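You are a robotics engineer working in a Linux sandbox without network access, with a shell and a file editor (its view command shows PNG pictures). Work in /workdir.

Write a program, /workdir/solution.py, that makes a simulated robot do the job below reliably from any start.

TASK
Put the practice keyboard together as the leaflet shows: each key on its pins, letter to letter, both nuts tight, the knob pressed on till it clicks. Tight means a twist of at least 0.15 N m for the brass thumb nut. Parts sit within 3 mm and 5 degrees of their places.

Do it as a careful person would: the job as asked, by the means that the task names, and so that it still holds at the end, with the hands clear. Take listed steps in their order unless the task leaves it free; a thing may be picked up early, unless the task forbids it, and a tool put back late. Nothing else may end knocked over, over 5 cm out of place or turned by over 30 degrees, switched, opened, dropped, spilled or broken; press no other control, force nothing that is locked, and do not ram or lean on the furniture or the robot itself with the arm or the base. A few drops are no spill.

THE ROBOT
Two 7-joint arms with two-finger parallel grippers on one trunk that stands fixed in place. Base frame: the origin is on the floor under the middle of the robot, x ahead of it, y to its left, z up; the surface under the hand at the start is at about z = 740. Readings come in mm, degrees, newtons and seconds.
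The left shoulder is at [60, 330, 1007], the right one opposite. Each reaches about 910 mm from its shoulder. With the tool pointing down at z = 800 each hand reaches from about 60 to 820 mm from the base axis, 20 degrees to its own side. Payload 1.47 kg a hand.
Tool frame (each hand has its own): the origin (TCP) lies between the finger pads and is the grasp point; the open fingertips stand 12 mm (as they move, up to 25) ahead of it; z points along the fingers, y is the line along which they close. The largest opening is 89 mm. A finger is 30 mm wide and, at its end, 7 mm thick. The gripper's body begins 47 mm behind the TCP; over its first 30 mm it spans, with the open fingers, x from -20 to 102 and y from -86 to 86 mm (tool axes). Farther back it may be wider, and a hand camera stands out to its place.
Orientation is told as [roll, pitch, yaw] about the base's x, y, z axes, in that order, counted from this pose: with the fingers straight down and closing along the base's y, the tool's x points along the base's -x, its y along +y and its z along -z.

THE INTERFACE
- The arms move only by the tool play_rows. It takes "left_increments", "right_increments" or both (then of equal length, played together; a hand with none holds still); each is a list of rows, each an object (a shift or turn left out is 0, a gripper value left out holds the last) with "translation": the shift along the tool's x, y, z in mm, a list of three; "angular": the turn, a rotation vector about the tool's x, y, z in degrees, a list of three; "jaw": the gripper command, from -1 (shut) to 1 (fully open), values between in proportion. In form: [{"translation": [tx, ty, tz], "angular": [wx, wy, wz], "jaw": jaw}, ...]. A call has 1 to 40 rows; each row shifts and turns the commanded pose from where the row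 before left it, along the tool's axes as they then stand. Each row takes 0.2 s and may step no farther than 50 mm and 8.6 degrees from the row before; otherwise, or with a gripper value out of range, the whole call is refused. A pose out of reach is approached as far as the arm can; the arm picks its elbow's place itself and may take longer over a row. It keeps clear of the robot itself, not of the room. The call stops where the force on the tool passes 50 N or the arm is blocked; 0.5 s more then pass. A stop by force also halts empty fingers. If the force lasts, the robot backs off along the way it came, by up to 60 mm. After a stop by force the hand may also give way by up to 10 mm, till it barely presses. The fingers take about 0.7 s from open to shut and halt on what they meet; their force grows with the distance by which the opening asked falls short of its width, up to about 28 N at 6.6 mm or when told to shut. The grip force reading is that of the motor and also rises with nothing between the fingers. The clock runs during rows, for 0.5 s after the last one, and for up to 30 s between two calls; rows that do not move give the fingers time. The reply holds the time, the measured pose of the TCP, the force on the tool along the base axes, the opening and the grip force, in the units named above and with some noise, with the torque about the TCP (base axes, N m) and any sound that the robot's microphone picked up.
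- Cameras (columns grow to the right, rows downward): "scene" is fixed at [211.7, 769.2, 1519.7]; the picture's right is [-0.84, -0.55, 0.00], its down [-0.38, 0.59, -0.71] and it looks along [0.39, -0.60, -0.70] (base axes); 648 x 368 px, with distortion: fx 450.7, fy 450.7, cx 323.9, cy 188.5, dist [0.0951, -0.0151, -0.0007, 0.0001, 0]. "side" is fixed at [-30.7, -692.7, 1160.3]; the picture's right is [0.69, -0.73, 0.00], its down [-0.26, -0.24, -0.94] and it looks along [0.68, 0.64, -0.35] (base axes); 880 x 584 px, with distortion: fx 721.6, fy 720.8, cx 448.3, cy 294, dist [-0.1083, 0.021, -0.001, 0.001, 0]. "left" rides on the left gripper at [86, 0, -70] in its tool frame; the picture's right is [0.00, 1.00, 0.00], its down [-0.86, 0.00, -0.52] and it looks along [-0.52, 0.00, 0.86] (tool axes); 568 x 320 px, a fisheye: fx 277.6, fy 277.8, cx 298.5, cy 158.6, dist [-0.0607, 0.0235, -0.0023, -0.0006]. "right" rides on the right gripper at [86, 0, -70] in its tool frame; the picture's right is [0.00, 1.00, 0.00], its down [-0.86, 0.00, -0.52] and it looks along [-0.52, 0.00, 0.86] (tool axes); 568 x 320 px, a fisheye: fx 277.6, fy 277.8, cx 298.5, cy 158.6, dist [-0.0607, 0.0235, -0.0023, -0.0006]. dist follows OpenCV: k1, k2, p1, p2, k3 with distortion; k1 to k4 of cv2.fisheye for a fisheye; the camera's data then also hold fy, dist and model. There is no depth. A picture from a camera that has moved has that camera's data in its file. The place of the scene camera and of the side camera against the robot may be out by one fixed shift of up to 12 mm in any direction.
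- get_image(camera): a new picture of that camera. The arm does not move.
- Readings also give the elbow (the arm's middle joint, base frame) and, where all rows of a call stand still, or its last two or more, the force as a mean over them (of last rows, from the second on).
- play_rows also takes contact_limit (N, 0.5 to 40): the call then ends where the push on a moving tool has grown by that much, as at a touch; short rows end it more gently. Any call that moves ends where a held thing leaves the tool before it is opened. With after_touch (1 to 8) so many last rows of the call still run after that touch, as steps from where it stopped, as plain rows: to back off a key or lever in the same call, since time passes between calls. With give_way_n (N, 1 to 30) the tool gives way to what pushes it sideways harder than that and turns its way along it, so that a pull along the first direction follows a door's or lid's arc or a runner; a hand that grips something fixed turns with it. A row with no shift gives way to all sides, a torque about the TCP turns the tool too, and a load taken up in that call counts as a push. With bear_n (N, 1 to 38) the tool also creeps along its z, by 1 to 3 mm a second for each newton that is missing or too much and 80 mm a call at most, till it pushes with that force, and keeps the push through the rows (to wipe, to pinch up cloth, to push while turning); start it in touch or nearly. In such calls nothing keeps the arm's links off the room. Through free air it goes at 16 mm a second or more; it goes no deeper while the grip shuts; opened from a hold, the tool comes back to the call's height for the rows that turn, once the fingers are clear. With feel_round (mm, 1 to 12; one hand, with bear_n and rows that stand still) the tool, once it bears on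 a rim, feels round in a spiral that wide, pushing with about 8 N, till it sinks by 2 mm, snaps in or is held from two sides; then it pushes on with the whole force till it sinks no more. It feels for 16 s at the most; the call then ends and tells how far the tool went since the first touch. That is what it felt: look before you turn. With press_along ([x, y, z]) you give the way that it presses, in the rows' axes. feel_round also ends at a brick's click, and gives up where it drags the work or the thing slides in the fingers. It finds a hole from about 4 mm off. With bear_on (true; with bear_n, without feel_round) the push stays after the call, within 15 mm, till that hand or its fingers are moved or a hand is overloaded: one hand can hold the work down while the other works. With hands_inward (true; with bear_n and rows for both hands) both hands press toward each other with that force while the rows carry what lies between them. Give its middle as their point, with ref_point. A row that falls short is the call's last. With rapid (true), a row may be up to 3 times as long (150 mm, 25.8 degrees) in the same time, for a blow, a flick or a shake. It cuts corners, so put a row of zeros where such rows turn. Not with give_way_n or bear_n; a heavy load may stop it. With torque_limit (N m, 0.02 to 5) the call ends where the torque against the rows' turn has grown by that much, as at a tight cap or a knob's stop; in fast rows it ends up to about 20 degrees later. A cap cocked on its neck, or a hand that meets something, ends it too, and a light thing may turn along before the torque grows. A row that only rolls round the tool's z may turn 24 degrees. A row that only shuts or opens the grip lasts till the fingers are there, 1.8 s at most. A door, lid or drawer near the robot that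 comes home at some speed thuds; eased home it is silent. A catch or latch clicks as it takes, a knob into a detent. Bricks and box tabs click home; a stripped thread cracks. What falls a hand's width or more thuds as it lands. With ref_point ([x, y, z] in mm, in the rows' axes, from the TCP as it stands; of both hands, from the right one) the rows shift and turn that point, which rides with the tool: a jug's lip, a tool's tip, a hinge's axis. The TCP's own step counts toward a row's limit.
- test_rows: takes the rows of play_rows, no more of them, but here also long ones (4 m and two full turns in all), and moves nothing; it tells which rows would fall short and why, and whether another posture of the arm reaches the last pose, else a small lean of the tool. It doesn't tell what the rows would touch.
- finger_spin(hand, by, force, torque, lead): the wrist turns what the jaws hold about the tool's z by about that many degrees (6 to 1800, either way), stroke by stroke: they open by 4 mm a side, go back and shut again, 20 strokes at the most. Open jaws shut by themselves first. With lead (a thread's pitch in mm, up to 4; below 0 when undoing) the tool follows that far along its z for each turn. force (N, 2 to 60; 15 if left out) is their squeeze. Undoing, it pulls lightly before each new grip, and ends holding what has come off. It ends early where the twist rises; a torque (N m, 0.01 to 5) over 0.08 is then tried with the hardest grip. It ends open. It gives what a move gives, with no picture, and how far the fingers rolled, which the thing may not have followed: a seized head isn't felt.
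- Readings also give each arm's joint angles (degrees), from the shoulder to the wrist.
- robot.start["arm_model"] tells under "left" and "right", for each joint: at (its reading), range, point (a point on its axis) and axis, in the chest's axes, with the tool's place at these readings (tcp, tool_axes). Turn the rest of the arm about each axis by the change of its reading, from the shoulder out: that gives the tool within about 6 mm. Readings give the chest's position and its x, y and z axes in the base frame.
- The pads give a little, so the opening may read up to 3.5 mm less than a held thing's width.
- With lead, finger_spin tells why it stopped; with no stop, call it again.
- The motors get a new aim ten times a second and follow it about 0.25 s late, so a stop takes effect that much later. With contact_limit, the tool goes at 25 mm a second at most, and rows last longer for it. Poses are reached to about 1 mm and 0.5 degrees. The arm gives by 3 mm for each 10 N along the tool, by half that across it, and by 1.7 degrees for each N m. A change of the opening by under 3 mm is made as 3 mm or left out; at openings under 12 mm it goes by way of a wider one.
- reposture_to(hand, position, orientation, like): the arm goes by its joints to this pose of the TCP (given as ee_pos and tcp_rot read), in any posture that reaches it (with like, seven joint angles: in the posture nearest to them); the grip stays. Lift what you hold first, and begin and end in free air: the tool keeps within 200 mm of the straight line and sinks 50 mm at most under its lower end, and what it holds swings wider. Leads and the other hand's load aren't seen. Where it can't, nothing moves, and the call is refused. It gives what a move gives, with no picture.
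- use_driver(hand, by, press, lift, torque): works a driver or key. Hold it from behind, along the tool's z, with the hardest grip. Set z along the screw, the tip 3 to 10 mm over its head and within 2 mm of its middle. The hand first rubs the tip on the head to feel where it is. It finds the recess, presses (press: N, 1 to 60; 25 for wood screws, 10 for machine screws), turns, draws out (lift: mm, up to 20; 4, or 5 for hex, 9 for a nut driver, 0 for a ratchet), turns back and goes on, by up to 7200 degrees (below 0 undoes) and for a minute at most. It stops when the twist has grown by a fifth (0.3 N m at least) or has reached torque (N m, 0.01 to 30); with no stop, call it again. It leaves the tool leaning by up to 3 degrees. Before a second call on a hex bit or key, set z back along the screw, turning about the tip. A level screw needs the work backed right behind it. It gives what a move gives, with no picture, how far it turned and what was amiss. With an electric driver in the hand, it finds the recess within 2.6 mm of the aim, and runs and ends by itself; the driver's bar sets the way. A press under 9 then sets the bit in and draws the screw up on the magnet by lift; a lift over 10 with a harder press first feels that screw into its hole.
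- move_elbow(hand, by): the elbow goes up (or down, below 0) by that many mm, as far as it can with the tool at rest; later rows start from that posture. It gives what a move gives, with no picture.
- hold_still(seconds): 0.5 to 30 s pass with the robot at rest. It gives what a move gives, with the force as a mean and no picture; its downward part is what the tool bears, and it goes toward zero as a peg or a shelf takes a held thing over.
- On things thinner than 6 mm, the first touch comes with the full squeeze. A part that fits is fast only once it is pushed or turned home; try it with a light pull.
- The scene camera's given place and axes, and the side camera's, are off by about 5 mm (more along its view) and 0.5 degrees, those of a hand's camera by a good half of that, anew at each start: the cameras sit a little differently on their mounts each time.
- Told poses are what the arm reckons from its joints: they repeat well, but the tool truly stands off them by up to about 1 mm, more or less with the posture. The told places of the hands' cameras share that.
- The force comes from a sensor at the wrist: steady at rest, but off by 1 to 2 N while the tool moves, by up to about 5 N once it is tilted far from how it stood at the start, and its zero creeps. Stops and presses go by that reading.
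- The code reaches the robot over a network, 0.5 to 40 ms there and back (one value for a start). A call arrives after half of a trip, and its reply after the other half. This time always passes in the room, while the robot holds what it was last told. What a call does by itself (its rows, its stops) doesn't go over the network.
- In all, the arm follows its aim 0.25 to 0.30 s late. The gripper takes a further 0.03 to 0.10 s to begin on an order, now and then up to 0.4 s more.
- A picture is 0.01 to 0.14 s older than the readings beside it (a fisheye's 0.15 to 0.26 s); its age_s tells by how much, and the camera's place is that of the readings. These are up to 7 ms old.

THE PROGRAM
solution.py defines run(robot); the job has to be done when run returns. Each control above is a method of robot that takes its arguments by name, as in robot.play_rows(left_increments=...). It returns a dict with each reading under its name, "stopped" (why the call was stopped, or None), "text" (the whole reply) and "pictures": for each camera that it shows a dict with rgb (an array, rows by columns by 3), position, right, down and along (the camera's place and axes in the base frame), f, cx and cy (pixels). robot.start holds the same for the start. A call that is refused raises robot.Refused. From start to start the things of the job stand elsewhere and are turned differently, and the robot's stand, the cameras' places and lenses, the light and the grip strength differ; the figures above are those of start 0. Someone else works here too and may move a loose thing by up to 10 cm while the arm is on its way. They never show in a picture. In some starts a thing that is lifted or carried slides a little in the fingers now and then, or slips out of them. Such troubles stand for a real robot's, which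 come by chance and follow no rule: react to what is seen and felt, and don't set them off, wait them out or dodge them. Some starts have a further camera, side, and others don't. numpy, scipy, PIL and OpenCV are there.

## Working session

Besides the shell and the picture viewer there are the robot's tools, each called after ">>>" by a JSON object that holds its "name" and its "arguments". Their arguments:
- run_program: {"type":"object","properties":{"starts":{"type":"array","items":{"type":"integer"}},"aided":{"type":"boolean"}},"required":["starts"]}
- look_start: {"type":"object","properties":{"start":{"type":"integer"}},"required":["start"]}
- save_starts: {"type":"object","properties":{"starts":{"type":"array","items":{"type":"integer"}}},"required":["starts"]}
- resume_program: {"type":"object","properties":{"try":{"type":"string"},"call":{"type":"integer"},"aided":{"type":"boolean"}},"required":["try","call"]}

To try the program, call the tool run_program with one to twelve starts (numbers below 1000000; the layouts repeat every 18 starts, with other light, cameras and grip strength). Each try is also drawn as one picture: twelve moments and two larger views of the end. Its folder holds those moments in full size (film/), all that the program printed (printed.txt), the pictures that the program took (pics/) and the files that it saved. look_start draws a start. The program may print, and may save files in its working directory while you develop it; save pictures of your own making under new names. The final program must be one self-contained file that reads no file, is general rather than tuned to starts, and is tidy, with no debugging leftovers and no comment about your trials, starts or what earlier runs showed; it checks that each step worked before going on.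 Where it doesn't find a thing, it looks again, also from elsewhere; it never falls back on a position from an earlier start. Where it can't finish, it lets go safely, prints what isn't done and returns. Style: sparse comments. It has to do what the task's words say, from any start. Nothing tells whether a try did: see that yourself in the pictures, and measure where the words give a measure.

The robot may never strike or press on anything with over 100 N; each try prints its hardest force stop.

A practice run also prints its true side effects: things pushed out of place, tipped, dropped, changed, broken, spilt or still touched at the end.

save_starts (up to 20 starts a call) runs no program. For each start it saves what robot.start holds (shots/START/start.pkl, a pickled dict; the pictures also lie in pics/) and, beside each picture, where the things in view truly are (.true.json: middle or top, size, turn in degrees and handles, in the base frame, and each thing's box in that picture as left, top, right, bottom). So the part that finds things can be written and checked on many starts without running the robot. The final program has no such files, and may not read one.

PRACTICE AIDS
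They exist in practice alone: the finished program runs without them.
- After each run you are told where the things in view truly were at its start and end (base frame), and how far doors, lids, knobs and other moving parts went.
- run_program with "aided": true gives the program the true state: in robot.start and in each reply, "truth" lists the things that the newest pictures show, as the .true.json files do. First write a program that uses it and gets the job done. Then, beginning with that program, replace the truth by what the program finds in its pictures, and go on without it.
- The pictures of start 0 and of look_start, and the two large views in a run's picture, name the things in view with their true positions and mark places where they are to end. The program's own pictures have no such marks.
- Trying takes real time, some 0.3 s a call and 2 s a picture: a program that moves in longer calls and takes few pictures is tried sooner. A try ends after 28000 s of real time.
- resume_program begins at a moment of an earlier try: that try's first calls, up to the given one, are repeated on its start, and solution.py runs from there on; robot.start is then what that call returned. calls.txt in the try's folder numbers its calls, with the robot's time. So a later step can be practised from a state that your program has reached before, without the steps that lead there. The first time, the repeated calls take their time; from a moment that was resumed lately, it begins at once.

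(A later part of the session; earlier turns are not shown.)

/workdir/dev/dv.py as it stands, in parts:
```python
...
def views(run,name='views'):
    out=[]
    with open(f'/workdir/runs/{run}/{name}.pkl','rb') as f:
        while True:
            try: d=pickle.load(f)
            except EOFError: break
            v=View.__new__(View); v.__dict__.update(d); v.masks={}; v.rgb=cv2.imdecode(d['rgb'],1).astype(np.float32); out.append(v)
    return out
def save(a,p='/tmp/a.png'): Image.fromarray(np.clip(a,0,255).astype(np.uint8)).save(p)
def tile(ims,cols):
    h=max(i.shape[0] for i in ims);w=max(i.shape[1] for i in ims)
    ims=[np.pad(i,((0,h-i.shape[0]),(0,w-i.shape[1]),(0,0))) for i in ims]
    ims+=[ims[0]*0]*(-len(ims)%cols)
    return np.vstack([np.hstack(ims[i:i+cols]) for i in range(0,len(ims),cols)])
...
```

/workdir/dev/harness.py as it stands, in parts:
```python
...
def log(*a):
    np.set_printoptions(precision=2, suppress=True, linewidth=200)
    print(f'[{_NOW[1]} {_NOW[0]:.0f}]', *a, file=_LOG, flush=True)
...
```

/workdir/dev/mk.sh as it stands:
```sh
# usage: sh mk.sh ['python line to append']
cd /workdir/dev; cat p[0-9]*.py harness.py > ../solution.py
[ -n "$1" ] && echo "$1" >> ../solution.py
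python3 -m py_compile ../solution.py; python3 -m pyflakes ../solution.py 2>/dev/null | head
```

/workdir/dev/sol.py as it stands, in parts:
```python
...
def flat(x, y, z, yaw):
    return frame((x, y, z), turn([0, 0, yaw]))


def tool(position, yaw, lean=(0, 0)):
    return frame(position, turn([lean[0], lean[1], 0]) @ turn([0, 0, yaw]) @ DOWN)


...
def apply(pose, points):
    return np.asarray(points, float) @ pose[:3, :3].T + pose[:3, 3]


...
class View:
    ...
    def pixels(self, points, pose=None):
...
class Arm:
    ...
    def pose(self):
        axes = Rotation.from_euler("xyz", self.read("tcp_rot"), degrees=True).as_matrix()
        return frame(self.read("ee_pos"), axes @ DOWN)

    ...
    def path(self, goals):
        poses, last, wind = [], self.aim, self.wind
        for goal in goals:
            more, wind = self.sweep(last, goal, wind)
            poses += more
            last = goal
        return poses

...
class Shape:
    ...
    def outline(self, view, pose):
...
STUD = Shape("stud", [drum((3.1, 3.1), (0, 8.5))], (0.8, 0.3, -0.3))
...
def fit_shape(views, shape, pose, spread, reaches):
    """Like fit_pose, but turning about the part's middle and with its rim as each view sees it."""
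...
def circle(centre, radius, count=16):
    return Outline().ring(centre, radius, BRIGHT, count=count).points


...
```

```bash
cd /workdir/dev; sh mk.sh; grep -c "lift_elbow" ../solution.py; ls ../runs | tail -3
```

```text
2
013_start16
013_start17
013_start9
```

>>> {"name": "run_program", "arguments": {"starts": [36,37,38,39,41,43,46,47,49,50,51,53]}}

```text
start 36: the program ran to its end; ended at 1059 s after 595 calls; force stops 0; side effects: none; picture: runs/014_start36/film.png
truly, at the start (base frame, mm): low c piano key middle [885.0, 386.0, 748.0], turned -158.0 degrees; black piano key middle [683.0, 232.0, 753.0], turned 113.0 degrees; note d piano key middle [497.0, -327.0, 748.0], turned -81.0 degrees; black piano key middle [476.0, 138.0, 753.0], turned -36.0 degrees; note e piano key middle [576.0, 349.0, 748.0], turned -94.0 degrees; note f piano key middle [768.0, -241.0, 748.0], turned 82.0 degrees; black piano key middle [684.0, -383.0, 753.0], turned -149.0 degrees; note g piano key middle [453.0, 291.0, 748.0], turned 90.0 degrees; black piano key middle [662.0, 419.0, 753.0], turned 77.0 degrees; note a piano key middle [572.0, -186.0, 748.0], turned -97.0 degrees; black piano key middle [751.0, -158.0, 753.0], turned -119.0 degrees; note b piano key middle [644.0, 514.0, 748.0], turned 71.0 degrees; high c piano key middle [710.0, 297.0, 748.0], turned -93.0 degrees; top panel middle [800.0, 43.0, 746.0], turned -84.0 degrees; brass thumb nut middle [884.0, -251.0, 748.0], turned 121.0 degrees; brass thumb nut middle [772.0, -297.0, 748.0], turned 18.0 degrees
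truly, at the end (base frame, mm): low c piano key middle [634.0, 82.0, 770.0], turned -88.0 degrees; black piano key middle [660.0, 46.0, 775.0], turned -88.0 degrees; note d piano key middle [635.0, 59.0, 770.0], turned -88.0 degrees; black piano key middle [660.0, 74.0, 775.0], turned -88.0 degrees; note e piano key middle [635.0, 35.0, 770.0], turned -88.0 degrees; note f piano key middle [636.0, 12.0, 770.0], turned -88.0 degrees; black piano key middle [662.0, -23.0, 775.0], turned -88.0 degrees; note g piano key middle [637.0, -11.0, 770.0], turned -88.0 degrees; black piano key middle [661.0, 4.0, 775.0], turned -88.0 degrees; note a piano key middle [638.0, -35.0, 770.0], turned -88.0 degrees; black piano key middle [662.0, -49.0, 775.0], turned -88.0 degrees; note b piano key middle [638.0, -59.0, 770.0], turned -88.0 degrees; high c piano key middle [639.0, -82.0, 770.0], turned -88.0 degrees; top panel middle [699.0, 27.0, 785.0], turned -88.0 degrees; brass thumb nut middle [884.0, -251.0, 748.0], turned 121.0 degrees; brass thumb nut middle [704.0, -110.0, 799.0], turned 60.0 degrees
Not done: the nut is not where it was

start 37: the program ran to its end; ended at 406 s after 221 calls; force stops 0; side effects: none; picture: runs/014_start37/film.png
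truly, at the start (base frame, mm): low c piano key middle [752.0, 362.0, 748.0], turned -102.0 degrees; black piano key middle [529.0, 283.0, 753.0], turned -95.0 degrees; note d piano key middle [761.0, -261.0, 748.0], turned 131.0 degrees; black piano key middle [416.0, -296.0, 753.0], turned 134.0 degrees; note e piano key middle [514.0, 538.0, 748.0], turned -90.0 degrees; note f piano key middle [594.0, -246.0, 748.0], turned -70.0 degrees; black piano key middle [646.0, -353.0, 753.0], turned -163.0 degrees; note g piano key middle [466.0, 379.0, 748.0], turned 111.0 degrees; black piano key middle [643.0, 602.0, 753.0], turned 160.0 degrees; note a piano key middle [421.0, -18.0, 748.0], turned -156.0 degrees; black piano key middle [792.0, 14.0, 753.0], turned 179.0 degrees; note b piano key middle [768.0, 446.0, 748.0], turned -113.0 degrees; high c piano key middle [721.0, 305.0, 748.0], turned -87.0 degrees; top panel middle [723.0, 65.0, 746.0], turned -88.0 degrees; brass thumb nut middle [507.0, -125.0, 748.0], turned 42.0 degrees; brass thumb nut middle [423.0, -203.0, 748.0], turned 82.0 degrees
truly, at the end (base frame, mm): low c piano key middle [752.0, 362.0, 748.0], turned -102.0 degrees; black piano key middle [600.0, 139.0, 775.0], turned -90.0 degrees; note d piano key middle [761.0, -261.0, 748.0], turned 131.0 degrees; black piano key middle [599.0, 43.0, 775.0], turned -90.0 degrees; note e piano key middle [514.0, 538.0, 748.0], turned -90.0 degrees; note f piano key middle [594.0, -246.0, 748.0], turned -70.0 degrees; black piano key middle [599.0, 16.0, 775.0], turned -90.0 degrees; note g piano key middle [466.0, 379.0, 748.0], turned 111.0 degrees; black piano key middle [599.0, 69.0, 775.0], turned -90.0 degrees; note a piano key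 middle [421.0, -18.0, 748.0], turned -156.0 degrees; black piano key middle [603.0, -113.0, 753.0], turned -84.0 degrees; note b piano key middle [768.0, 446.0, 748.0], turned -113.0 degrees; high c piano key middle [721.0, 305.0, 748.0], turned -87.0 degrees; top panel middle [723.0, 65.0, 746.0], turned -88.0 degrees; brass thumb nut middle [507.0, -125.0, 748.0], turned 42.0 degrees; brass thumb nut middle [423.0, -203.0, 748.0], turned 82.0 degrees
Not done: the black key is not where it was

start 38: the program ran to its end; ended at 1220 s after 585 calls; force stops 0; side effects: none; picture: runs/014_start38/film.png
truly, at the start (base frame, mm): low c piano key middle [855.0, 506.0, 748.0], turned -109.0 degrees; black piano key middle [549.0, 573.0, 753.0], turned -87.0 degrees; note d piano key middle [606.0, -228.0, 748.0], turned 95.0 degrees; black piano key middle [733.0, -268.0, 753.0], turned -37.0 degrees; note e piano key middle [536.0, 494.0, 748.0], turned -76.0 degrees; note f piano key middle [848.0, -180.0, 748.0], turned -103.0 degrees; black piano key middle [431.0, -257.0, 753.0], turned 166.0 degrees; note g piano key middle [400.0, 385.0, 748.0], turned -79.0 degrees; black piano key middle [576.0, 378.0, 753.0], turned -57.0 degrees; note a piano key middle [352.0, 64.0, 748.0], turned 172.0 degrees; black piano key middle [576.0, -103.0, 753.0], turned 87.0 degrees; note b piano key middle [723.0, 415.0, 748.0], turned -93.0 degrees; high c piano key middle [380.0, 227.0, 748.0], turned 32.0 degrees; top panel middle [719.0, 194.0, 746.0], turned -87.0 degrees; brass thumb nut middle [765.0, -120.0, 748.0], turned 81.0 degrees; brass thumb nut middle [665.0, -138.0, 748.0], turned -54.0 degrees
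truly, at the end (base frame, mm): low c piano key middle [576.0, 191.0, 770.0], turned -89.0 degrees; black piano key middle [603.0, 113.0, 775.0], turned -88.0 degrees; note d piano key middle [578.0, 167.0, 770.0], turned -89.0 degrees; black piano key middle [601.0, 182.0, 775.0], turned -88.0 degrees; note e piano key middle [578.0, 144.0, 770.0], turned -89.0 degrees; note f piano key middle [579.0, 120.0, 770.0], turned -88.0 degrees; black piano key middle [604.0, 86.0, 775.0], turned -89.0 degrees; note g piano key middle [579.0, 97.0, 770.0], turned -88.0 degrees; black piano key middle [602.0, 154.0, 775.0], turned -88.0 degrees; note a piano key middle [580.0, 73.0, 770.0], turned -89.0 degrees; black piano key middle [605.0, 59.0, 775.0], turned -88.0 degrees; note b piano key middle [580.0, 50.0, 770.0], turned -88.0 degrees; high c piano key middle [581.0, 26.0, 770.0], turned -89.0 degrees; top panel middle [642.0, 135.0, 785.0], turned -89.0 degrees; brass thumb nut middle [638.0, 271.0, 799.0], turned 170.0 degrees; brass thumb nut middle [646.0, -1.0, 799.0], turned -54.0 degrees

start 39: the program ran to its end; ended at 984 s after 546 calls; force stops 0; side effects: none; picture: runs/014_start39/film.png
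truly, at the start (base frame, mm): low c piano key middle [685.0, 342.0, 748.0], turned -83.0 degrees; black piano key middle [539.0, 337.0, 753.0], turned -75.0 degrees; note d piano key middle [477.0, -148.0, 748.0], turned 69.0 degrees; black piano key middle [741.0, -321.0, 753.0], turned -138.0 degrees; note e piano key middle [511.0, 387.0, 748.0], turned -89.0 degrees; note f piano key middle [762.0, -154.0, 748.0], turned -71.0 degrees; black piano key middle [345.0, -188.0, 753.0], turned 31.0 degrees; note g piano key middle [370.0, 250.0, 748.0], turned 67.0 degrees; black piano key middle [572.0, 433.0, 753.0], turned -77.0 degrees; note a piano key middle [778.0, -235.0, 748.0], turned -94.0 degrees; black piano key middle [481.0, -318.0, 753.0], turned -102.0 degrees; note b piano key middle [832.0, 456.0, 748.0], turned 129.0 degrees; high c piano key middle [705.0, 295.0, 748.0], turned -90.0 degrees; top panel middle [740.0, 112.0, 746.0], turned -82.0 degrees; brass thumb nut middle [619.0, -206.0, 748.0], turned 20.0 degrees; brass thumb nut middle [706.0, -83.0, 748.0], turned 163.0 degrees
truly, at the end (base frame, mm): low c piano key middle [574.0, 148.0, 770.0], turned -91.0 degrees; black piano key middle [599.0, 139.0, 775.0], turned -91.0 degrees; note d piano key middle [574.0, 124.0, 770.0], turned -90.0 degrees; black piano key middle [599.0, 15.0, 775.0], turned -90.0 degrees; note e piano key middle [575.0, 101.0, 770.0], turned -90.0 degrees; note f piano key middle [574.0, 77.0, 770.0], turned -90.0 degrees; black piano key middle [599.0, 69.0, 775.0], turned -90.0 degrees; note g piano key middle [573.0, 54.0, 770.0], turned -91.0 degrees; black piano key middle [599.0, 110.0, 775.0], turned -90.0 degrees; note a piano key middle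 [574.0, 30.0, 770.0], turned -90.0 degrees; black piano key middle [599.0, 42.0, 775.0], turned -90.0 degrees; note b piano key middle [574.0, 7.0, 770.0], turned -90.0 degrees; high c piano key middle [573.0, -16.0, 770.0], turned -90.0 degrees; top panel middle [637.0, 90.0, 785.0], turned -90.0 degrees; brass thumb nut middle [637.0, -47.0, 799.0], turned 33.0 degrees; brass thumb nut middle [583.0, -74.0, 752.0], turned 136.0 degrees
Not done: the nut cannot be taken where it lies

start 41: the program ran to its end; ended at 1093 s after 798 calls; force stops 0; side effects: none; picture: runs/014_start41/film.png
truly, at the start (base frame, mm): low c piano key middle [607.0, 324.0, 748.0], turned 102.0 degrees; black piano key middle [440.0, 127.0, 753.0], turned 5.0 degrees; note d piano key middle [722.0, -278.0, 748.0], turned 171.0 degrees; black piano key middle [359.0, -69.0, 753.0], turned -77.0 degrees; note e piano key middle [716.0, 536.0, 748.0], turned 97.0 degrees; note f piano key middle [704.0, -161.0, 748.0], turned -94.0 degrees; black piano key middle [530.0, -297.0, 753.0], turned 102.0 degrees; note g piano key middle [328.0, 333.0, 748.0], turned -146.0 degrees; black piano key middle [444.0, 532.0, 753.0], turned -126.0 degrees; note a piano key middle [538.0, -217.0, 748.0], turned 59.0 degrees; black piano key middle [412.0, 36.0, 753.0], turned 106.0 degrees; note b piano key middle [540.0, 529.0, 748.0], turned 2.0 degrees; high c piano key middle [724.0, 391.0, 748.0], turned 96.0 degrees; top panel middle [710.0, 86.0, 746.0], turned -90.0 degrees; brass thumb nut middle [376.0, -256.0, 748.0], turned -59.0 degrees; brass thumb nut middle [533.0, -361.0, 748.0], turned -120.0 degrees
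truly, at the end (base frame, mm): low c piano key middle [574.0, 149.0, 770.0], turned -90.0 degrees; black piano key middle [599.0, 110.0, 775.0], turned -90.0 degrees; note d piano key middle [574.0, 124.0, 770.0], turned -90.0 degrees; black piano key middle [597.0, 16.0, 775.0], turned -90.0 degrees; note e piano key middle [574.0, 102.0, 770.0], turned -90.0 degrees; note f piano key middle [573.0, 78.0, 770.0], turned -90.0 degrees; black piano key middle [598.0, 43.0, 775.0], turned -90.0 degrees; note g piano key middle [574.0, 55.0, 770.0], turned -90.0 degrees; black piano key middle [598.0, 139.0, 775.0], turned -90.0 degrees; note a piano key middle [573.0, 31.0, 770.0], turned -90.0 degrees; black piano key middle [597.0, 70.0, 775.0], turned -91.0 degrees; note b piano key middle [573.0, 7.0, 770.0], turned -90.0 degrees; high c piano key middle [573.0, -16.0, 770.0], turned -90.0 degrees; top panel middle [637.0, 91.0, 785.0], turned -90.0 degrees; brass thumb nut middle [699.0, -73.0, 748.0], turned -166.0 degrees; brass thumb nut middle [533.0, -361.0, 748.0], turned -120.0 degrees
Not done: the nut did not go down

start 43: the program ran to its end; ended at 1085 s after 509 calls; force stops 1, the hardest at 50 N; side effects: none; picture: runs/014_start43/film.png
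truly, at the start (base frame, mm): low c piano key middle [723.0, 284.0, 748.0], turned -89.0 degrees; black piano key middle [501.0, 237.0, 753.0], turned -83.0 degrees; note d piano key middle [770.0, -361.0, 748.0], turned -127.0 degrees; black piano key middle [377.0, 73.0, 753.0], turned -75.0 degrees; note e piano key middle [381.0, 428.0, 748.0], turned -120.0 degrees; note f piano key middle [698.0, -210.0, 748.0], turned -88.0 degrees; black piano key middle [482.0, -376.0, 753.0], turned -59.0 degrees; note g piano key middle [554.0, 358.0, 748.0], turned 122.0 degrees; black piano key middle [704.0, 493.0, 753.0], turned 39.0 degrees; note a piano key middle [576.0, -219.0, 748.0], turned 7.0 degrees; black piano key middle [692.0, -155.0, 753.0], turned -104.0 degrees; note b piano key middle [841.0, 350.0, 748.0], turned 84.0 degrees; high c piano key middle [703.0, 230.0, 748.0], turned -100.0 degrees; top panel middle [735.0, 30.0, 746.0], turned -88.0 degrees; brass thumb nut middle [511.0, -176.0, 748.0], turned 45.0 degrees; brass thumb nut middle [533.0, -440.0, 748.0], turned 3.0 degrees
truly, at the end (base frame, mm): low c piano key middle [574.0, 98.0, 770.0], turned -90.0 degrees; black piano key middle [598.0, 60.0, 775.0], turned -90.0 degrees; note d piano key middle [574.0, 74.0, 770.0], turned -90.0 degrees; black piano key middle [599.0, 89.0, 775.0], turned -90.0 degrees; note e piano key middle [574.0, 51.0, 770.0], turned -90.0 degrees; note f piano key middle [574.0, 27.0, 770.0], turned -90.0 degrees; black piano key middle [599.0, -8.0, 775.0], turned -90.0 degrees; note g piano key middle [573.0, 4.0, 770.0], turned -90.0 degrees; black piano key middle [599.0, 19.0, 775.0], turned -91.0 degrees; note a piano key middle [574.0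, -20.0, 770.0], turned -90.0 degrees; black piano key middle [599.0, -35.0, 775.0], turned -90.0 degrees; note b piano key middle [574.0, -43.0, 770.0], turned -90.0 degrees; high c piano key middle [573.0, -67.0, 770.0], turned -90.0 degrees; top panel middle [638.0, 39.0, 785.0], turned -90.0 degrees; brass thumb nut middle [638.0, -97.0, 799.0], turned 33.0 degrees; brass thumb nut middle [639.0, 175.0, 799.0], turned 78.0 degrees

start 46: the program ran to its end; ended at 1117 s after 609 calls; force stops 0; side effects: none; picture: runs/014_start46/film.png
truly, at the start (base frame, mm): low c piano key middle [679.0, 340.0, 748.0], turned -92.0 degrees; black piano key middle [418.0, 348.0, 753.0], turned -81.0 degrees; note d piano key middle [467.0, -178.0, 748.0], turned 49.0 degrees; black piano key middle [395.0, -292.0, 753.0], turned -73.0 degrees; note e piano key middle [533.0, 402.0, 748.0], turned -89.0 degrees; note f piano key middle [801.0, -316.0, 748.0], turned -156.0 degrees; black piano key middle [609.0, -365.0, 753.0], turned -119.0 degrees; note g piano key middle [453.0, 555.0, 748.0], turned -134.0 degrees; black piano key middle [529.0, 301.0, 753.0], turned -89.0 degrees; note a piano key middle [425.0, 215.0, 748.0], turned -16.0 degrees; black piano key middle [418.0, -21.0, 753.0], turned 16.0 degrees; note b piano key middle [656.0, 478.0, 748.0], turned -68.0 degrees; high c piano key middle [696.0, 289.0, 748.0], turned -87.0 degrees; top panel middle [737.0, 102.0, 746.0], turned -100.0 degrees; brass thumb nut middle [628.0, -117.0, 748.0], turned -6.0 degrees; brass thumb nut middle [894.0, -157.0, 748.0], turned -14.0 degrees
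truly, at the end (base frame, mm): low c piano key middle [579.0, 144.0, 770.0], turned -87.0 degrees; black piano key middle [606.0, 108.0, 775.0], turned -87.0 degrees; note d piano key middle [580.0, 121.0, 770.0], turned -87.0 degrees; black piano key middle [608.0, 67.0, 775.0], turned -87.0 degrees; note e piano key middle [581.0, 97.0, 770.0], turned -87.0 degrees; note f piano key middle [583.0, 74.0, 770.0], turned -87.0 degrees; black piano key middle [611.0, 13.0, 775.0], turned -87.0 degrees; note g piano key middle [584.0, 51.0, 770.0], turned -87.0 degrees; black piano key middle [604.0, 136.0, 775.0], turned -87.0 degrees; note a piano key middle [585.0, 27.0, 770.0], turned -87.0 degrees; black piano key middle [609.0, 40.0, 775.0], turned -87.0 degrees; note b piano key middle [587.0, 4.0, 770.0], turned -86.0 degrees; high c piano key middle [588.0, -20.0, 770.0], turned -87.0 degrees; top panel middle [646.0, 90.0, 785.0], turned -87.0 degrees; brass thumb nut middle [653.0, -46.0, 799.0], turned 9.0 degrees; brass thumb nut middle [894.0, -157.0, 748.0], turned -14.0 degrees
Not done: the nut is not where it was

start 47: the program ran to its end; ended at 1041 s after 509 calls; force stops 0; side effects: none; picture: runs/014_start47/film.png
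truly, at the start (base frame, mm): low c piano key middle [687.0, 353.0, 748.0], turned -88.0 degrees; black piano key middle [351.0, 220.0, 753.0], turned 71.0 degrees; note d piano key middle [402.0, -108.0, 748.0], turned -86.0 degrees; black piano key middle [365.0, -61.0, 753.0], turned 81.0 degrees; note e piano key middle [510.0, 552.0, 748.0], turned 108.0 degrees; note f piano key middle [732.0, -248.0, 748.0], turned -74.0 degrees; black piano key middle [464.0, -239.0, 753.0], turned -157.0 degrees; note g piano key middle [477.0, 385.0, 748.0], turned 93.0 degrees; black piano key middle [626.0, 467.0, 753.0], turned 109.0 degrees; note a piano key middle [576.0, -125.0, 748.0], turned -66.0 degrees; black piano key middle [728.0, -181.0, 753.0], turned 95.0 degrees; note b piano key middle [807.0, 503.0, 748.0], turned 157.0 degrees; high c piano key middle [678.0, 289.0, 748.0], turned -99.0 degrees; top panel middle [733.0, 76.0, 746.0], turned -95.0 degrees; brass thumb nut middle [412.0, 2.0, 748.0], turned 154.0 degrees; brass thumb nut middle [572.0, -293.0, 748.0], turned 34.0 degrees
truly, at the end (base frame, mm): low c piano key middle [574.0, 148.0, 770.0], turned -91.0 degrees; black piano key middle [598.0, 139.0, 775.0], turned -90.0 degrees; note d piano key middle [573.0, 125.0, 770.0], turned -90.0 degrees; black piano key middle [598.0, 69.0, 775.0], turned -90.0 degrees; note e piano key middle [573.0, 101.0, 770.0], turned -90.0 degrees; note f piano key middle [573.0, 78.0, 770.0], turned -90.0 degrees; black piano key middle [597.0, 16.0, 775.0], turned -90.0 degrees; note g piano key middle [573.0, 55.0, 770.0], turned -91.0 degrees; black piano key middle [598.0, 111.0, 775.0], turned -90.0 degrees; note a piano key middle [573.0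, 31.0, 770.0], turned -90.0 degrees; black piano key middle [597.0, 43.0, 775.0], turned -91.0 degrees; note b piano key middle [573.0, 7.0, 770.0], turned -91.0 degrees; high c piano key middle [572.0, -16.0, 770.0], turned -90.0 degrees; top panel middle [637.0, 90.0, 785.0], turned -91.0 degrees; brass thumb nut middle [636.0, -46.0, 799.0], turned 152.0 degrees; brass thumb nut middle [638.0, 226.0, 799.0], turned 97.0 degrees

start 49: the program ran to its end; ended at 1078 s after 521 calls; force stops 0; side effects: none; picture: runs/014_start49/film.png
truly, at the start (base frame, mm): low c piano key middle [700.0, 305.0, 748.0], turned -98.0 degrees; black piano key middle [553.0, 475.0, 753.0], turned -87.0 degrees; note d piano key middle [827.0, -276.0, 748.0], turned 104.0 degrees; black piano key middle [672.0, -135.0, 753.0], turned 85.0 degrees; note e piano key middle [397.0, 414.0, 748.0], turned 64.0 degrees; note f piano key middle [523.0, -167.0, 748.0], turned -104.0 degrees; black piano key middle [516.0, -342.0, 753.0], turned -48.0 degrees; note g piano key middle [464.0, 293.0, 748.0], turned -60.0 degrees; black piano key middle [680.0, 517.0, 753.0], turned 135.0 degrees; note a piano key middle [474.0, -250.0, 748.0], turned -88.0 degrees; black piano key middle [633.0, -224.0, 753.0], turned -89.0 degrees; note b piano key middle [659.0, 371.0, 748.0], turned -82.0 degrees; high c piano key middle [686.0, 232.0, 748.0], turned -90.0 degrees; top panel middle [722.0, 53.0, 746.0], turned -91.0 degrees; brass thumb nut middle [654.0, -281.0, 748.0], turned -52.0 degrees; brass thumb nut middle [754.0, -129.0, 748.0], turned -174.0 degrees
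truly, at the end (base frame, mm): low c piano key middle [574.0, 97.0, 770.0], turned -90.0 degrees; black piano key middle [598.0, 60.0, 775.0], turned -91.0 degrees; note d piano key middle [573.0, 74.0, 770.0], turned -90.0 degrees; black piano key middle [598.0, -8.0, 775.0], turned -90.0 degrees; note e piano key middle [573.0, 51.0, 770.0], turned -90.0 degrees; note f piano key middle [573.0, 27.0, 770.0], turned -91.0 degrees; black piano key middle [598.0, -35.0, 775.0], turned -90.0 degrees; note g piano key middle [573.0, 3.0, 770.0], turned -90.0 degrees; black piano key middle [598.0, 88.0, 775.0], turned -91.0 degrees; note a piano key middle [573.0, -20.0, 770.0], turned -91.0 degrees; black piano key middle [598.0, 18.0, 775.0], turned -90.0 degrees; note b piano key middle [573.0, -43.0, 770.0], turned -90.0 degrees; high c piano key middle [572.0, -67.0, 770.0], turned -90.0 degrees; top panel middle [637.0, 40.0, 785.0], turned -90.0 degrees; brass thumb nut middle [637.0, -97.0, 799.0], turned -49.0 degrees; brass thumb nut middle [639.0, 175.0, 799.0], turned -134.0 degrees

start 50: the program ran to its end; ended at 419 s after 269 calls; force stops 0; side effects: none; picture: runs/014_start50/film.png
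truly, at the start (base frame, mm): low c piano key middle [607.0, 386.0, 748.0], turned -21.0 degrees; black piano key middle [451.0, 434.0, 753.0], turned 150.0 degrees; note d piano key middle [474.0, -203.0, 748.0], turned -72.0 degrees; black piano key middle [378.0, 15.0, 753.0], turned 165.0 degrees; note e piano key middle [377.0, 164.0, 748.0], turned 8.0 degrees; note f piano key middle [795.0, -114.0, 748.0], turned -58.0 degrees; black piano key middle [602.0, -64.0, 753.0], turned -75.0 degrees; note g piano key middle [709.0, 376.0, 748.0], turned -11.0 degrees; black piano key middle [436.0, 541.0, 753.0], turned 123.0 degrees; note a piano key middle [473.0, -134.0, 748.0], turned 88.0 degrees; black piano key middle [516.0, -308.0, 753.0], turned -97.0 degrees; note b piano key middle [847.0, 471.0, 748.0], turned -102.0 degrees; high c piano key middle [641.0, 512.0, 748.0], turned -92.0 degrees; top panel middle [733.0, 105.0, 746.0], turned 95.0 degrees; brass thumb nut middle [711.0, -230.0, 748.0], turned -125.0 degrees; brass thumb nut middle [658.0, -224.0, 748.0], turned -2.0 degrees
truly, at the end (base frame, mm): low c piano key middle [574.0, 198.0, 770.0], turned -90.0 degrees; black piano key middle [600.0, 160.0, 775.0], turned -90.0 degrees; note d piano key middle [575.0, 175.0, 770.0], turned -90.0 degrees; black piano key middle [599.0, 65.0, 775.0], turned -90.0 degrees; note e piano key middle [459.0, 158.0, 748.0], turned -5.0 degrees; note f piano key middle [795.0, -114.0, 748.0], turned -58.0 degrees; black piano key middle [600.0, 92.0, 775.0], turned -90.0 degrees; note g piano key middle [709.0, 376.0, 748.0], turned -11.0 degrees; black piano key middle [600.0, 188.0, 775.0], turned -90.0 degrees; note a piano key middle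 [473.0, -134.0, 748.0], turned 88.0 degrees; black piano key middle [600.0, 120.0, 775.0], turned -90.0 degrees; note b piano key middle [847.0, 471.0, 748.0], turned -102.0 degrees; high c piano key middle [641.0, 512.0, 748.0], turned -92.0 degrees; top panel middle [733.0, 105.0, 746.0], turned 95.0 degrees; brass thumb nut middle [711.0, -230.0, 748.0], turned -125.0 degrees; brass thumb nut middle [658.0, -224.0, 748.0], turned -2.0 degrees
Not done: the E cannot be taken where it lies

start 51: the program ran to its end; ended at 269 s after 154 calls; force stops 0; side effects: none; picture: runs/014_start51/film.png
truly, at the start (base frame, mm): low c piano key middle [708.0, 357.0, 748.0], turned -95.0 degrees; black piano key middle [417.0, 70.0, 753.0], turned 115.0 degrees; note d piano key middle [553.0, -106.0, 748.0], turned 89.0 degrees; black piano key middle [644.0, -239.0, 753.0], turned 96.0 degrees; note e piano key middle [471.0, 427.0, 748.0], turned -72.0 degrees; note f piano key middle [753.0, -315.0, 748.0], turned -5.0 degrees; black piano key middle [654.0, -385.0, 753.0], turned 106.0 degrees; note g piano key middle [420.0, 288.0, 748.0], turned -82.0 degrees; black piano key middle [537.0, 572.0, 753.0], turned -113.0 degrees; note a piano key middle [498.0, -214.0, 748.0], turned 67.0 degrees; black piano key middle [717.0, -153.0, 753.0], turned -76.0 degrees; note b piano key middle [678.0, 446.0, 748.0], turned -85.0 degrees; high c piano key middle [674.0, 297.0, 748.0], turned 88.0 degrees; top panel middle [731.0, 96.0, 746.0], turned -81.0 degrees; brass thumb nut middle [606.0, -187.0, 748.0], turned 5.0 degrees; brass thumb nut middle [364.0, -229.0, 748.0], turned -109.0 degrees
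truly, at the end (base frame, mm): low c piano key middle [708.0, 357.0, 748.0], turned -95.0 degrees; black piano key middle [599.0, 110.0, 775.0], turned -90.0 degrees; note d piano key middle [553.0, -106.0, 748.0], turned 89.0 degrees; black piano key middle [599.0, 16.0, 775.0], turned -90.0 degrees; note e piano key middle [471.0, 427.0, 748.0], turned -72.0 degrees; note f piano key middle [753.0, -315.0, 748.0], turned -5.0 degrees; black piano key middle [600.0, 42.0, 775.0], turned -90.0 degrees; note g piano key middle [420.0, 288.0, 748.0], turned -82.0 degrees; black piano key middle [600.0, 139.0, 775.0], turned -90.0 degrees; note a piano key middle [498.0, -214.0, 748.0], turned 67.0 degrees; black piano key middle [717.0, -153.0, 753.0], turned -76.0 degrees; note b piano key middle [678.0, 446.0, 748.0], turned -85.0 degrees; high c piano key middle [674.0, 297.0, 748.0], turned 88.0 degrees; top panel middle [731.0, 96.0, 746.0], turned -81.0 degrees; brass thumb nut middle [606.0, -187.0, 748.0], turned 5.0 degrees; brass thumb nut middle [364.0, -229.0, 748.0], turned -109.0 degrees
Not done: the black key lies another way

start 53: the program ran to its end; ended at 1254 s after 804 calls; force stops 0; side effects: none; picture: runs/014_start53/film.png
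truly, at the start (base frame, mm): low c piano key middle [782.0, 306.0, 748.0], turned 78.0 degrees; black piano key middle [408.0, 25.0, 753.0], turned 26.0 degrees; note d piano key middle [385.0, -305.0, 748.0], turned 109.0 degrees; black piano key middle [608.0, -143.0, 753.0], turned 106.0 degrees; note e piano key middle [605.0, 450.0, 748.0], turned -90.0 degrees; note f piano key middle [816.0, -270.0, 748.0], turned -72.0 degrees; black piano key middle [577.0, -290.0, 753.0], turned -70.0 degrees; note g piano key middle [505.0, 352.0, 748.0], turned 97.0 degrees; black piano key middle [392.0, 192.0, 753.0], turned -12.0 degrees; note a piano key middle [397.0, -129.0, 748.0], turned -51.0 degrees; black piano key middle [733.0, -141.0, 753.0], turned 90.0 degrees; note b piano key middle [753.0, 468.0, 748.0], turned -162.0 degrees; high c piano key middle [616.0, 285.0, 748.0], turned -85.0 degrees; top panel middle [744.0, 58.0, 746.0], turned -87.0 degrees; brass thumb nut middle [597.0, -195.0, 748.0], turned -30.0 degrees; brass thumb nut middle [613.0, -394.0, 748.0], turned -108.0 degrees
truly, at the end (base frame, mm): low c piano key middle [575.0, 98.0, 770.0], turned -90.0 degrees; black piano key middle [601.0, 19.0, 775.0], turned -90.0 degrees; note d piano key middle [576.0, 74.0, 770.0], turned -89.0 degrees; black piano key middle [601.0, -8.0, 775.0], turned -89.0 degrees; note e piano key middle [576.0, 51.0, 770.0], turned -90.0 degrees; note f piano key middle [576.0, 27.0, 770.0], turned -89.0 degrees; black piano key middle [601.0, -35.0, 775.0], turned -90.0 degrees; note g piano key middle [577.0, 3.0, 770.0], turned -89.0 degrees; black piano key middle [600.0, 88.0, 775.0], turned -89.0 degrees; note a piano key middle [577.0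, -20.0, 770.0], turned -90.0 degrees; black piano key middle [600.0, 60.0, 775.0], turned -90.0 degrees; note b piano key middle [577.0, -44.0, 770.0], turned -89.0 degrees; high c piano key middle [577.0, -67.0, 770.0], turned -89.0 degrees; top panel middle [640.0, 40.0, 785.0], turned -90.0 degrees; brass thumb nut middle [698.0, 216.0, 748.0], turned -42.0 degrees; brass thumb nut middle [641.0, -96.0, 799.0], turned -88.0 degrees
Not done: the nut did not go down
```

```bash
cd /workdir/runs; cat > /tmp/f.sh <<'E'
# f.sh RUN from to [grep -v pattern]
sed 's/np.float64//g; s/array//g; s/  */ /g; s/\[ /[/g' /workdir/runs/$1/log.txt | awk -v a=$2 -v b=$3 '{n=substr($1,2)+0} n>=a && n<=b' | grep -v "checkpoint\|base \[0. 0.${4:+\|$4}" | cut -c1-${W:-170}
E
for r in 014_*; do echo "== $r"; grep -h "TROUBLE\|NOT SEATED\|NOTE\|missed" $r/log.txt | cut -c1-110 | sed 's/  */ /g' | head -7; grep -h "leant\|thud\|left the tool" $r/mycalls.txt | sed 's/\[[^]]*\]//g' | cut -c1-150 | head -3; done; grep -h " elbow " 014_start3[67]/log.txt | sed 's/  */ /g' | head -8; grep -c " elbow " 014*/log.txt | tr '\n' ' '
```

```text
== 014_start36
[406 632] NOT SEATED
[499 721] TROUBLE the nut did not go down [687.8 -99.7 830.9]
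[541 920] TROUBLE the nut is not where it was [ 842.1 -251.2 822.9]
[558 965] TROUBLE the nut is not where it was [ 844.3 -250.6 821.7]
[574 1005] TROUBLE the nut is not where it was [ 838.8 -250.3 820.2]
[592 1049] TROUBLE the nut is not where it was [ 843.2 -248.7 822. ]
== 014_start37
[124 199] TROUBLE the black key is not where it was [528. 283.6 827.9]
[137 229] TROUBLE the black key is not where it was [527.9 282.8 827.7]
[150 263] TROUBLE the black key is not where it was [528.3 283.3 827.1]
[163 294] TROUBLE the black key is not where it was [527.6 282.7 827.2]
[219 401] TROUBLE the black key is not where it was [ 591.9 -120.4 839.6]
== 014_start38
== 014_start39
[462 713] NOT SEATED
[465 716] NOT SEATED
[465 716] TROUBLE the nut did not come tight [627. -40.1 883.7]
[489 768] NOT SEATED
[492 771] NOT SEATED
[492 771] TROUBLE the nut did not come tight [627.9 -39.8 884.1]
[524 944] TROUBLE the nut cannot be taken where it lies [625.6 -46.6 884.2]
== 014_start41
[251 409] TROUBLE the G is not where it was [302.2 369. 832.7]
[358 588] TROUBLE the left arm fell short [711.9 124.3 789.9]
[361 595] TROUBLE the left arm fell short [725.8 85.7 924.2]
[414 686] NOT SEATED
[417 689] NOT SEATED
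[417 689] TROUBLE the nut did not come tight [626. -39. 884.4]
[515 786] TROUBLE the nut did not go down [636.6 -48.3 831.3]
== 014_start43
[157 250] missed 13.361037693673985 25.2
[159 252] TROUBLE the fingers missed the low C [718.5 288.9 800.6]
[381 619] TROUBLE the left arm was stopped: stopped in row 2 (left hand): the held thing left the tool; the co
381 619.3 play_rows {'left_increments': 2}     7.2 3.1   stops so far: 1, the hardest at 50 N | stopped in row 2 (left hand): the held thing left the 
== 014_start46
[117 202] TROUBLE the black key is not where it was [418. 348.2 827.8]
[130 231] TROUBLE the black key lies another way [416.9 346.5 827.5]
[190 290] TROUBLE the black key did not go down [584.7 140.1 819.6]
[505 764] NOT SEATED
[508 767] NOT SEATED
[551 974] TROUBLE the nut is not where it was [ 848.8 -170.9 820.1]
[565 1005] TROUBLE the nut is not where it was [ 848.1 -168.1 820. ]
== 014_start47
[398 600] NOT SEATED
== 014_start49
[312 485] TROUBLE the right arm was stopped: stopped in row 6 (right hand): the held thing left the tool; the 
[367 554] TROUBLE the left arm was stopped: stopped in row 4 (left hand): the held thing left the tool; the co
312 485.4 play_rows {'right_increments': 16}     0.0 22.9   stopped in row 6 (right hand): the held thing left the tool; the commanded pose is now the
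367 554.3 play_rows {'left_increments': 15}     0.0 20.8   stopped in row 4 (left hand): the held thing left the tool; the commanded pose is now the m
== 014_start50
[226 337] TROUBLE the left arm was stopped: stopped in row 15 (left hand): the held thing left the tool; the c
[237 350] TROUBLE the E cannot be taken where it lies [431.8 94.8 937.5]
[247 369] TROUBLE the E cannot be taken where it lies [405.2 113.4 937.2]
[257 389] TROUBLE the E cannot be taken where it lies [405.2 113.3 936.9]
[267 409] TROUBLE the E cannot be taken where it lies [404.4 113.5 937.5]
226 337.4 play_rows {'left_increments': 21}     0.0 22.4   stopped in row 15 (left hand): the held thing left the tool; the commanded pose is now the 
== 014_start51
[136 233] TROUBLE the black key lies another way [ 716.4 -153.5 827.4]
[140 240] TROUBLE the black key lies another way [ 724. -150.8 838. ]
[144 248] TROUBLE the black key lies another way [ 716.5 -152.4 828.5]
[148 255] TROUBLE the black key lies another way [ 724.3 -150.4 839.4]
[152 263] TROUBLE the black key lies another way [ 716.2 -152.9 827.5]
== 014_start53
[127 205] TROUBLE the right arm was stopped: stopped in row 5 (right hand): the held thing left the tool; the 
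[416 665] TROUBLE the right arm was stopped: stopped in row 2 (right hand): the held thing left the tool; the 
[447 723] NOT SEATED
[451 728] NOT SEATED
[451 728] TROUBLE the nut did not come tight [630.9 -89.3 884.1]
[623 1059] TROUBLE the nut did not go down [640.8 171.5 833.9]
[707 1146] TROUBLE the nut did not go down [640.5 172.5 831. ]
127 205.2 play_rows {'right_increments': 30}     0.0 21.0   stopped in row 5 (right hand): the held thing left the tool; the commanded pose is now the
416 665.2 play_rows {'right_increments': 2}     0.0 22.5   stopped in row 2 (right hand): the held thing left the tool; the commanded pose is now the 
[12 21] elbow 100 [ 228.8 475.1 1205. ] [ 105. 361.9 1298.8] -108.0 -137.4 [ 0.15 -1. 0.52 -0.1 0. -0. ] None
[41 60] elbow 11 [ 333.1 -270.8 1110.1] [ 333. -270. 1110.9] -175.2 -175.2 [ 0.15 -0.04 0.16 0.03 -0.01 0.1 ] None
[54 89] elbow 11 [ 321. -222.1 1102. ] [ 322.9 -232.1 1106.9] -145.4 -142.7 [ 0.12 -0.19 -0.3 -0. 0.1 -0.1 ] None
[72 113] elbow 29 [ 286. -248.9 1182.1] [ 279.3 -313.1 1208. ] -145.2 -132.0 [ 0.04 0.14 -0.5 0. -0.1 0. ] None
[93 140] elbow 26 [ -70. -472.9 1232.9] [ -95.2 -382.9 1256.1] -129.9 -145.0 [-0.27 0.14 0. 0.2 0.1 -0. ] None
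[115 171] elbow 25 [ 280.1 211.1 1169.1] [ 284.1 256.9 1189. ] 13.3 22.6 [ 0.32 0.02 -0.1 0. 0.1 0.1 ] None
[215 339] elbow 31 [ -63.1 -483.9 1230. ] [ -95. -380.9 1255.9] -127.8 -145.0 [ 0.18 0.13 -0.1 0.2 -0. -0. ] None
[249 397] elbow 21 [ 306. -226. 1138.] [ 312. -276. 1157.1] 0.1 11.4 [ 0.12 -0.03 1.11 -0. -0. -0. ] None
014_start36/log.txt:24 014_start37/log.txt:2 014_start38/log.txt:15 014_start39/log.txt:4 014_start41/log.txt:4 014_start43/log.txt:6 014_start46/log.txt:5 014_start47/log.txt:8 014_start49/log.txt:2 014_start50/log.txt:5 014_start51/log.txt:1 014_start53/log.txt:11 
```

```bash
W=150 sh /tmp/f.sh 014_start39 440 525 "elbow\|base \[\|parts"; echo; W=150 sh /tmp/f.sh 014_start41 395 520 "elbow\|base \[\|parts" | cut -c1-120
```

```text
[441 670] view 65 right
[441 670] held [0.19 0.04 -0.51 -0.01 0. -0. ] 23 0.64 dot 0 23.2
[441 670] stud [-1.72 -0.48] 23 0.71875
[446 675] down 7.7 [0.25 -0.18 -7.67 0.3 0.3 0.01] [0.2 -0.1 0.3 -0.01 0.05 0.01]
[450 679] down 7.9 [-0.47 0.12 -7.87 0.1 -0.1 0.01] [0.3 0. 0.4 -0.01 0.03 0.01]
[456 685] down 5.8 [-0.85 -0.38 -5.77 0.1 -0.1 0.01] [1.8 0.4 -3.9 0. -0.02 0. ]
[457 705] spun [7.39 3.28 -10.5 -0.01 0.56 129.91] 17.6 the grip shut on nothing [':', '310.0', 'strokes:', '2']
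[462 713] view 66 right
[462 713] seated nut [-0.08 0.4 -2.27 0. -0. -0. ] 2.3 8 0.13 dot 0
[462 713] NOT SEATED
[465 716] view 67 right
[465 716] seated nut [-0.84 -0.8 -7.12 0. -0. 0. ] 7.2 27 0.38 dot 0
[465 716] NOT SEATED
[465 716] TROUBLE the nut did not come tight [627. -40.1 883.7]
[469 721] view 68 right
[472 724] view 69 right
[475 728] view 70 right
[478 733] view 71 right
[484 760] spun [-0.02 -0.68 -1.3 -0.1 0.06 119.94] 5.2 the grip shut on nothing [':', '300.0', 'strokes:', '2']
[489 768] view 72 right
[489 768] seated nut [0.01 0.01 0.46 -0. 0. 0. ] 0.5 1 0.02 dot 0
[489 768] NOT SEATED
[492 771] view 73 right
[492 771] seated nut [-0.12 0. -3.79 -0. -0. -0. ] 3.8 1 0.01 dot 0
[492 771] NOT SEATED
[492 771] TROUBLE the nut did not come tight [627.9 -39.8 884.1]
[496 776] view 74 right
[499 779] view 75 right
[502 783] view 76 right
[502 783] plan nut [619.78 -207.03 749.07] right 5 39.7
[505 787] view 77 right
[505 787] take nut ((0.72), ([-0.91, -0.43, -0.04, -0. , -0. , 1.22])) ((0.48), ([-3.39, -0.32, 0.01, -0. , -0. , 0.17]))
[508 791] gripped 0.0 24.0 [0.49 0.77 0.92 0.1 0.2 -0.06]
[512 795] view 78 right
[512 795] held [0.41 0.06 -0.28 -0.01 -0. -0. ] 35 0.95 dot 0 24.0
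[512 795] stud [-0.65 -0.52] 25 0.8064516129032258
[517 800] down 5.8 [-0.2 -0.44 -5.82 -0.2 -0.1 -0.16] [0.6 0.3 0.4 -0.06 0.02 -0.01]
[518 861] spun [0.43 -0.98 -1.7 0.43 -0.73 -59.65] 35.6 None [':', '1200.0', 'strokes:', '7']
[519 935] spun [-0.13 -0.54 -0.1 -1.08 0.06 132.14] 35.6 the twist at the wrist rose to the torque asked for [':', '952.0', 'strokes:', '8']
[524 944] view 79 right
[524 944] seated nut [0.54 -0.35 -0.18 0. 0. -0. ] 0.7 43 0.69 dot 0
[524 944] plan nut [584.76 -73.4 749.46] left 1082 39.7
[524 944] TROUBLE the nut cannot be taken where it lies [625.6 -46.6 884.2]

[396 642] view 67 right
[396 642] take nut ((0.84), ([-0.37, 0.44, -0.13, 0. , -0. , 0.12])) ((0.52), ([-2.5 , 0.48, 0.03, 0. , -0. , 0.28]))
[399 646] gripped 0.0 23.0 [-0.72 0.27 0.37 -0. 0. 0.13]
[403 651] view 68 right
[403 651] held [0.35 0.04 -0.74 -0. -0. 0. ] 33 0.94 dot 0 23.0
[403 651] stud [-1.17 -0.8 ] 25 0.8620689655172413
[408 656] down 5.9 [-1.39 -0.58 -5.88 0.2 -0.6 0.54] [2.9 -0.8 -3.9 0.01 0. 0.01]
[409 677] spun [3.4 -0.62 -6.3 -0.24 -0.42 120.44] 0.0 the grip shut on nothing [':', '300.0', 'strokes:', '2']
[414 686] view 69 right
[414 686] seated nut [0.02 0.02 0.76 -0. 0. 0. ] 0.8 1 0.02 dot 0
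[414 686] NOT SEATED
[417 689] view 70 right
[417 689] seated nut [0.02 0.04 0.6 -0. 0. 0. ] 0.6 2 0.03 dot 0
[417 689] NOT SEATED
[417 689] TROUBLE the nut did not come tight [626. -39. 884.4]
[421 693] view 71 right
[424 696] view 72 right
[427 700] view 73 right
[427 700] plan nut [542.95 -128.81 748.77] right 4 39.7
[430 705] view 74 right
[430 705] take nut ((0.69), ([0.14, 0.27, -0.1 , 0. , -0. , -0.14])) ((0.54), ([-2.29, 0.31, 0.05, -0. , 0. , 0.45]))
[433 710] gripped 0.0 23.0 [-0.4 -0.37 -0.12 -0.1 0. -0.16]
[437 714] view 75 right
[437 714] held [0.02 -0.14 -1.95 0. 0. 0. ] 13 0.36 dot 0 23.0
[437 714] stud [-0.87 -0.29] 25 0.8333333333333334
[442 720] down 7.7 [-0.89 0.29 -7.68 0.1 0.1 0.3 ] [0.6 0.1 0.1 -0.02 0.08 0. ]
[448 726] down 7.6 [-0.03 0.18 -7.58 -0.1 -0.3 0.3 ] [0.8 0. -0.5 0.03 0.08 0. ]
[454 731] down 7.8 [-0.29 0.09 -7.78 -0.1 -0.4 0.3 ] [0.9 -0.2 -0.4 0.05 0.12 0.01]
[460 736] down 7.6 [0.1 -0.4 -7.58 0.1 0.1 0.3 ] [0.9 -0.2 -0.3 0.05 0.12 0. ]
[466 742] down 7.7 [-1.07 0.68 -7.68 0.1 0.1 0.3 ] [0.7 0.1 -0.6 0.01 0.07 0. ]
[472 747] down 7.6 [-0.37 0.23 -7.58 -0.1 -0.4 0.3 ] [0.6 -0.3 -0.7 0.07 0.11 -0.02]
[478 753] down 7.7 [-0.4 -0.19 -7.68 -0.1 -0.4 0.3 ] [0.7 -0.3 -0.6 0.07 0.09 0. ]
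[484 758] down 7.5 [-0.01 0.61 -7.48 -0.1 -0.4 0.3 ] [0.1 -0.4 -0.3 0.03 0.06 0. ]
[490 763] down 7.4 [0.41 0.21 -7.38 -0.1 -0.4 0.3 ] [0.8 0.2 -0.2 0.01 0.09 -0.01]
[496 769] down 7.5 [0.03 0.35 -7.48 0.1 0.1 -0.2 ] [0.5 -0.1 -0.7 0.02 0.09 -0.01]
[502 774] down 7.5 [-0.36 0.38 -7.48 0.1 0.1 0.3 ] [0.3 -0.2 -0.4 0.03 0.06 -0.01]
[508 780] down 7.4 [-0.3 0.04 -7.38 -0.1 -0.4 0.3 ] [0.4 0.1 -0.9 0.01 0.06 -0.01]
[514 785] down 7.5 [-0.13 0.24 -7.48 0.1 0.1 -0.2 ] [0.5 -0.1 -0.5 0.04 0.07 -0.01]
[515 786] TROUBLE the nut did not go down [636.6 -48.3 831.3]
[518 794] laid 2.57911872490763 23.0
```

```bash
cd /workdir/dev; grep "contact_limit': 3" ../runs/014_start41/mycalls.txt | awk '$1>400' | sed 's/.*} \[\([^]]*\)\] \[\([^]]*\)\] \[\([^]]*\)\].*/\1 | \3/' | head -42 | paste - - - | cut -c1-190; cat > /tmp/p.py <<'E'
import sys; sys.path.insert(0,'/workdir/dev')
from dv import *
import gzip
ims=[]
for run,i,xy in (('014_start41',68,(637,-45)),('014_start41',75,(637,-45)),('014_start39',78,(637,-46)),('014_start39',65,(637,-46))):
    v=views(run)[i]
    f=fit_shape([v],STUD,flat(*xy,791.5,0),(3,3,.01,.01,.01,.01),((8,5),(3,2,1.5))); print(run,i,f.pose[:3,3],v.tool[:3,3],v.pose[:3,3])
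    c=v.pixels(f.pose[:3,3]+(0,0,14)); x0,y0=int(c[0])-45,int(c[1])-60; S=4
    im=cv2.resize(v.rgb[y0:y0+120,x0:x0+90],None,fx=S,fy=S,interpolation=cv2.INTER_CUBIC)
    for p in v.pixels(apply(f.pose,STUD.outline(v,f.pose).points)): cv2.circle(im,tuple(((p-(x0,y0)+.5)*S).astype(int)),1,(255,0,0),-1)
    ims.append(im[::-1,::-1])
save(tile(ims,4))
E
python3 /tmp/p.py
```

```text
639.0, -46.3, 826.1 | 2.9, -0.8, -3.9	636.5, -45.3, 828.4 | 0.6, 0.1, 0.1	635.7, -39.4, 828.3 | 0.8, 0.0, -0.5
635.9, -45.5, 828.5 | 0.9, -0.2, -0.4	637.1, -46.0, 828.3 | 0.9, -0.2, -0.3	637.2, -43.4, 828.4 | 0.7, 0.1, -0.6
634.7, -44.4, 828.3 | 0.6, -0.3, -0.7	634.7, -46.7, 828.4 | 0.7, -0.3, -0.6	636.1, -46.5, 828.2 | 0.1, -0.4, -0.3
638.4, -45.4, 828.1 | 0.8, 0.2, -0.2	636.6, -42.2, 828.2 | 0.5, -0.1, -0.7	633.4, -43.3, 828.2 | 0.3, -0.2, -0.4
633.3, -47.4, 828.1 | 0.4, 0.1, -0.9	636.7, -48.4, 828.2 | 0.5, -0.1, -0.5	635.4, -44.9, 828.1 | 0.3, 0.0, -0.7
639.2, -39.8, 828.2 | 0.7, -0.1, -0.5	636.3, -45.0, 828.0 | 0.4, -0.3, -0.3	637.3, -45.9, 828.0 | 0.6, 0.2, -0.7
637.6, -44.0, 827.8 | 0.8, 0.4, -0.6	635.4, -43.9, 827.7 | 0.6, -0.1, -0.9	634.7, -45.3, 828.1 | 0.6, 0.3, -0.6
635.4, -46.8, 828.0 | 0.4, 0.3, -0.5	638.8, -46.9, 828.0 | 0.7, 0.3, -0.6	637.9, -43.5, 828.0 | 0.9, 0.4, -0.6
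634.6, -41.8, 827.8 | 0.3, 0.0, -0.5	632.3, -45.0, 827.9 | 0.7, 0.2, -0.5	636.0, -48.0, 827.7 | 0.7, 0.2, -1.0
635.9, -44.9, 828.3 | 0.7, 0.5, -0.5	637.2, -38.8, 828.0 | 0.4, -0.1, -0.2	635.5, -45.5, 828.2 | 0.9, 0.3, -0.5
637.6, -45.2, 827.9 | 0.5, 0.0, -0.4	636.9, -43.7, 828.0 | 0.5, 0.4, -0.5	634.6, -43.9, 827.8 | 0.2, -0.3, -0.7
634.3, -45.6, 828.1 | 0.8, 0.1, -0.9	635.1, -46.8, 828.1 | 0.5, 0.2, -0.5	638.7, -45.8, 828.0 | 1.0, 0.1, -0.6
637.3, -42.9, 828.0 | 0.7, 0.5, -0.5	633.8, -41.9, 827.9 | 0.6, 0.3, -0.4	632.2, -46.3, 827.9 | 0.6, 0.0, -0.8
635.6, -47.9, 827.8 | 0.6, 0.2, -0.3	634.9, -45.5, 828.0 | 1.0, 0.6, -0.9	636.6, -39.3, 828.0 | 0.6, 0.6, -0.4
014_start41 68 [637.42 -44.75 791.5 ] [640.5 -46.5 848.2] [564.     0.88 923.75]
014_start41 75 [635.21 -45.49 791.5 ] [636.5 -46.6 847.3] [546.47 -42.49 923.06]
014_start39 78 [636.94 -46.58 791.5 ] [637.  -45.9 846.4] [564.78  -1.47 918.02]
014_start39 65 [637.57 -46.74 791.5 ] [636.4 -44.1 847.2] [551.25 -42.74 918.92]
```

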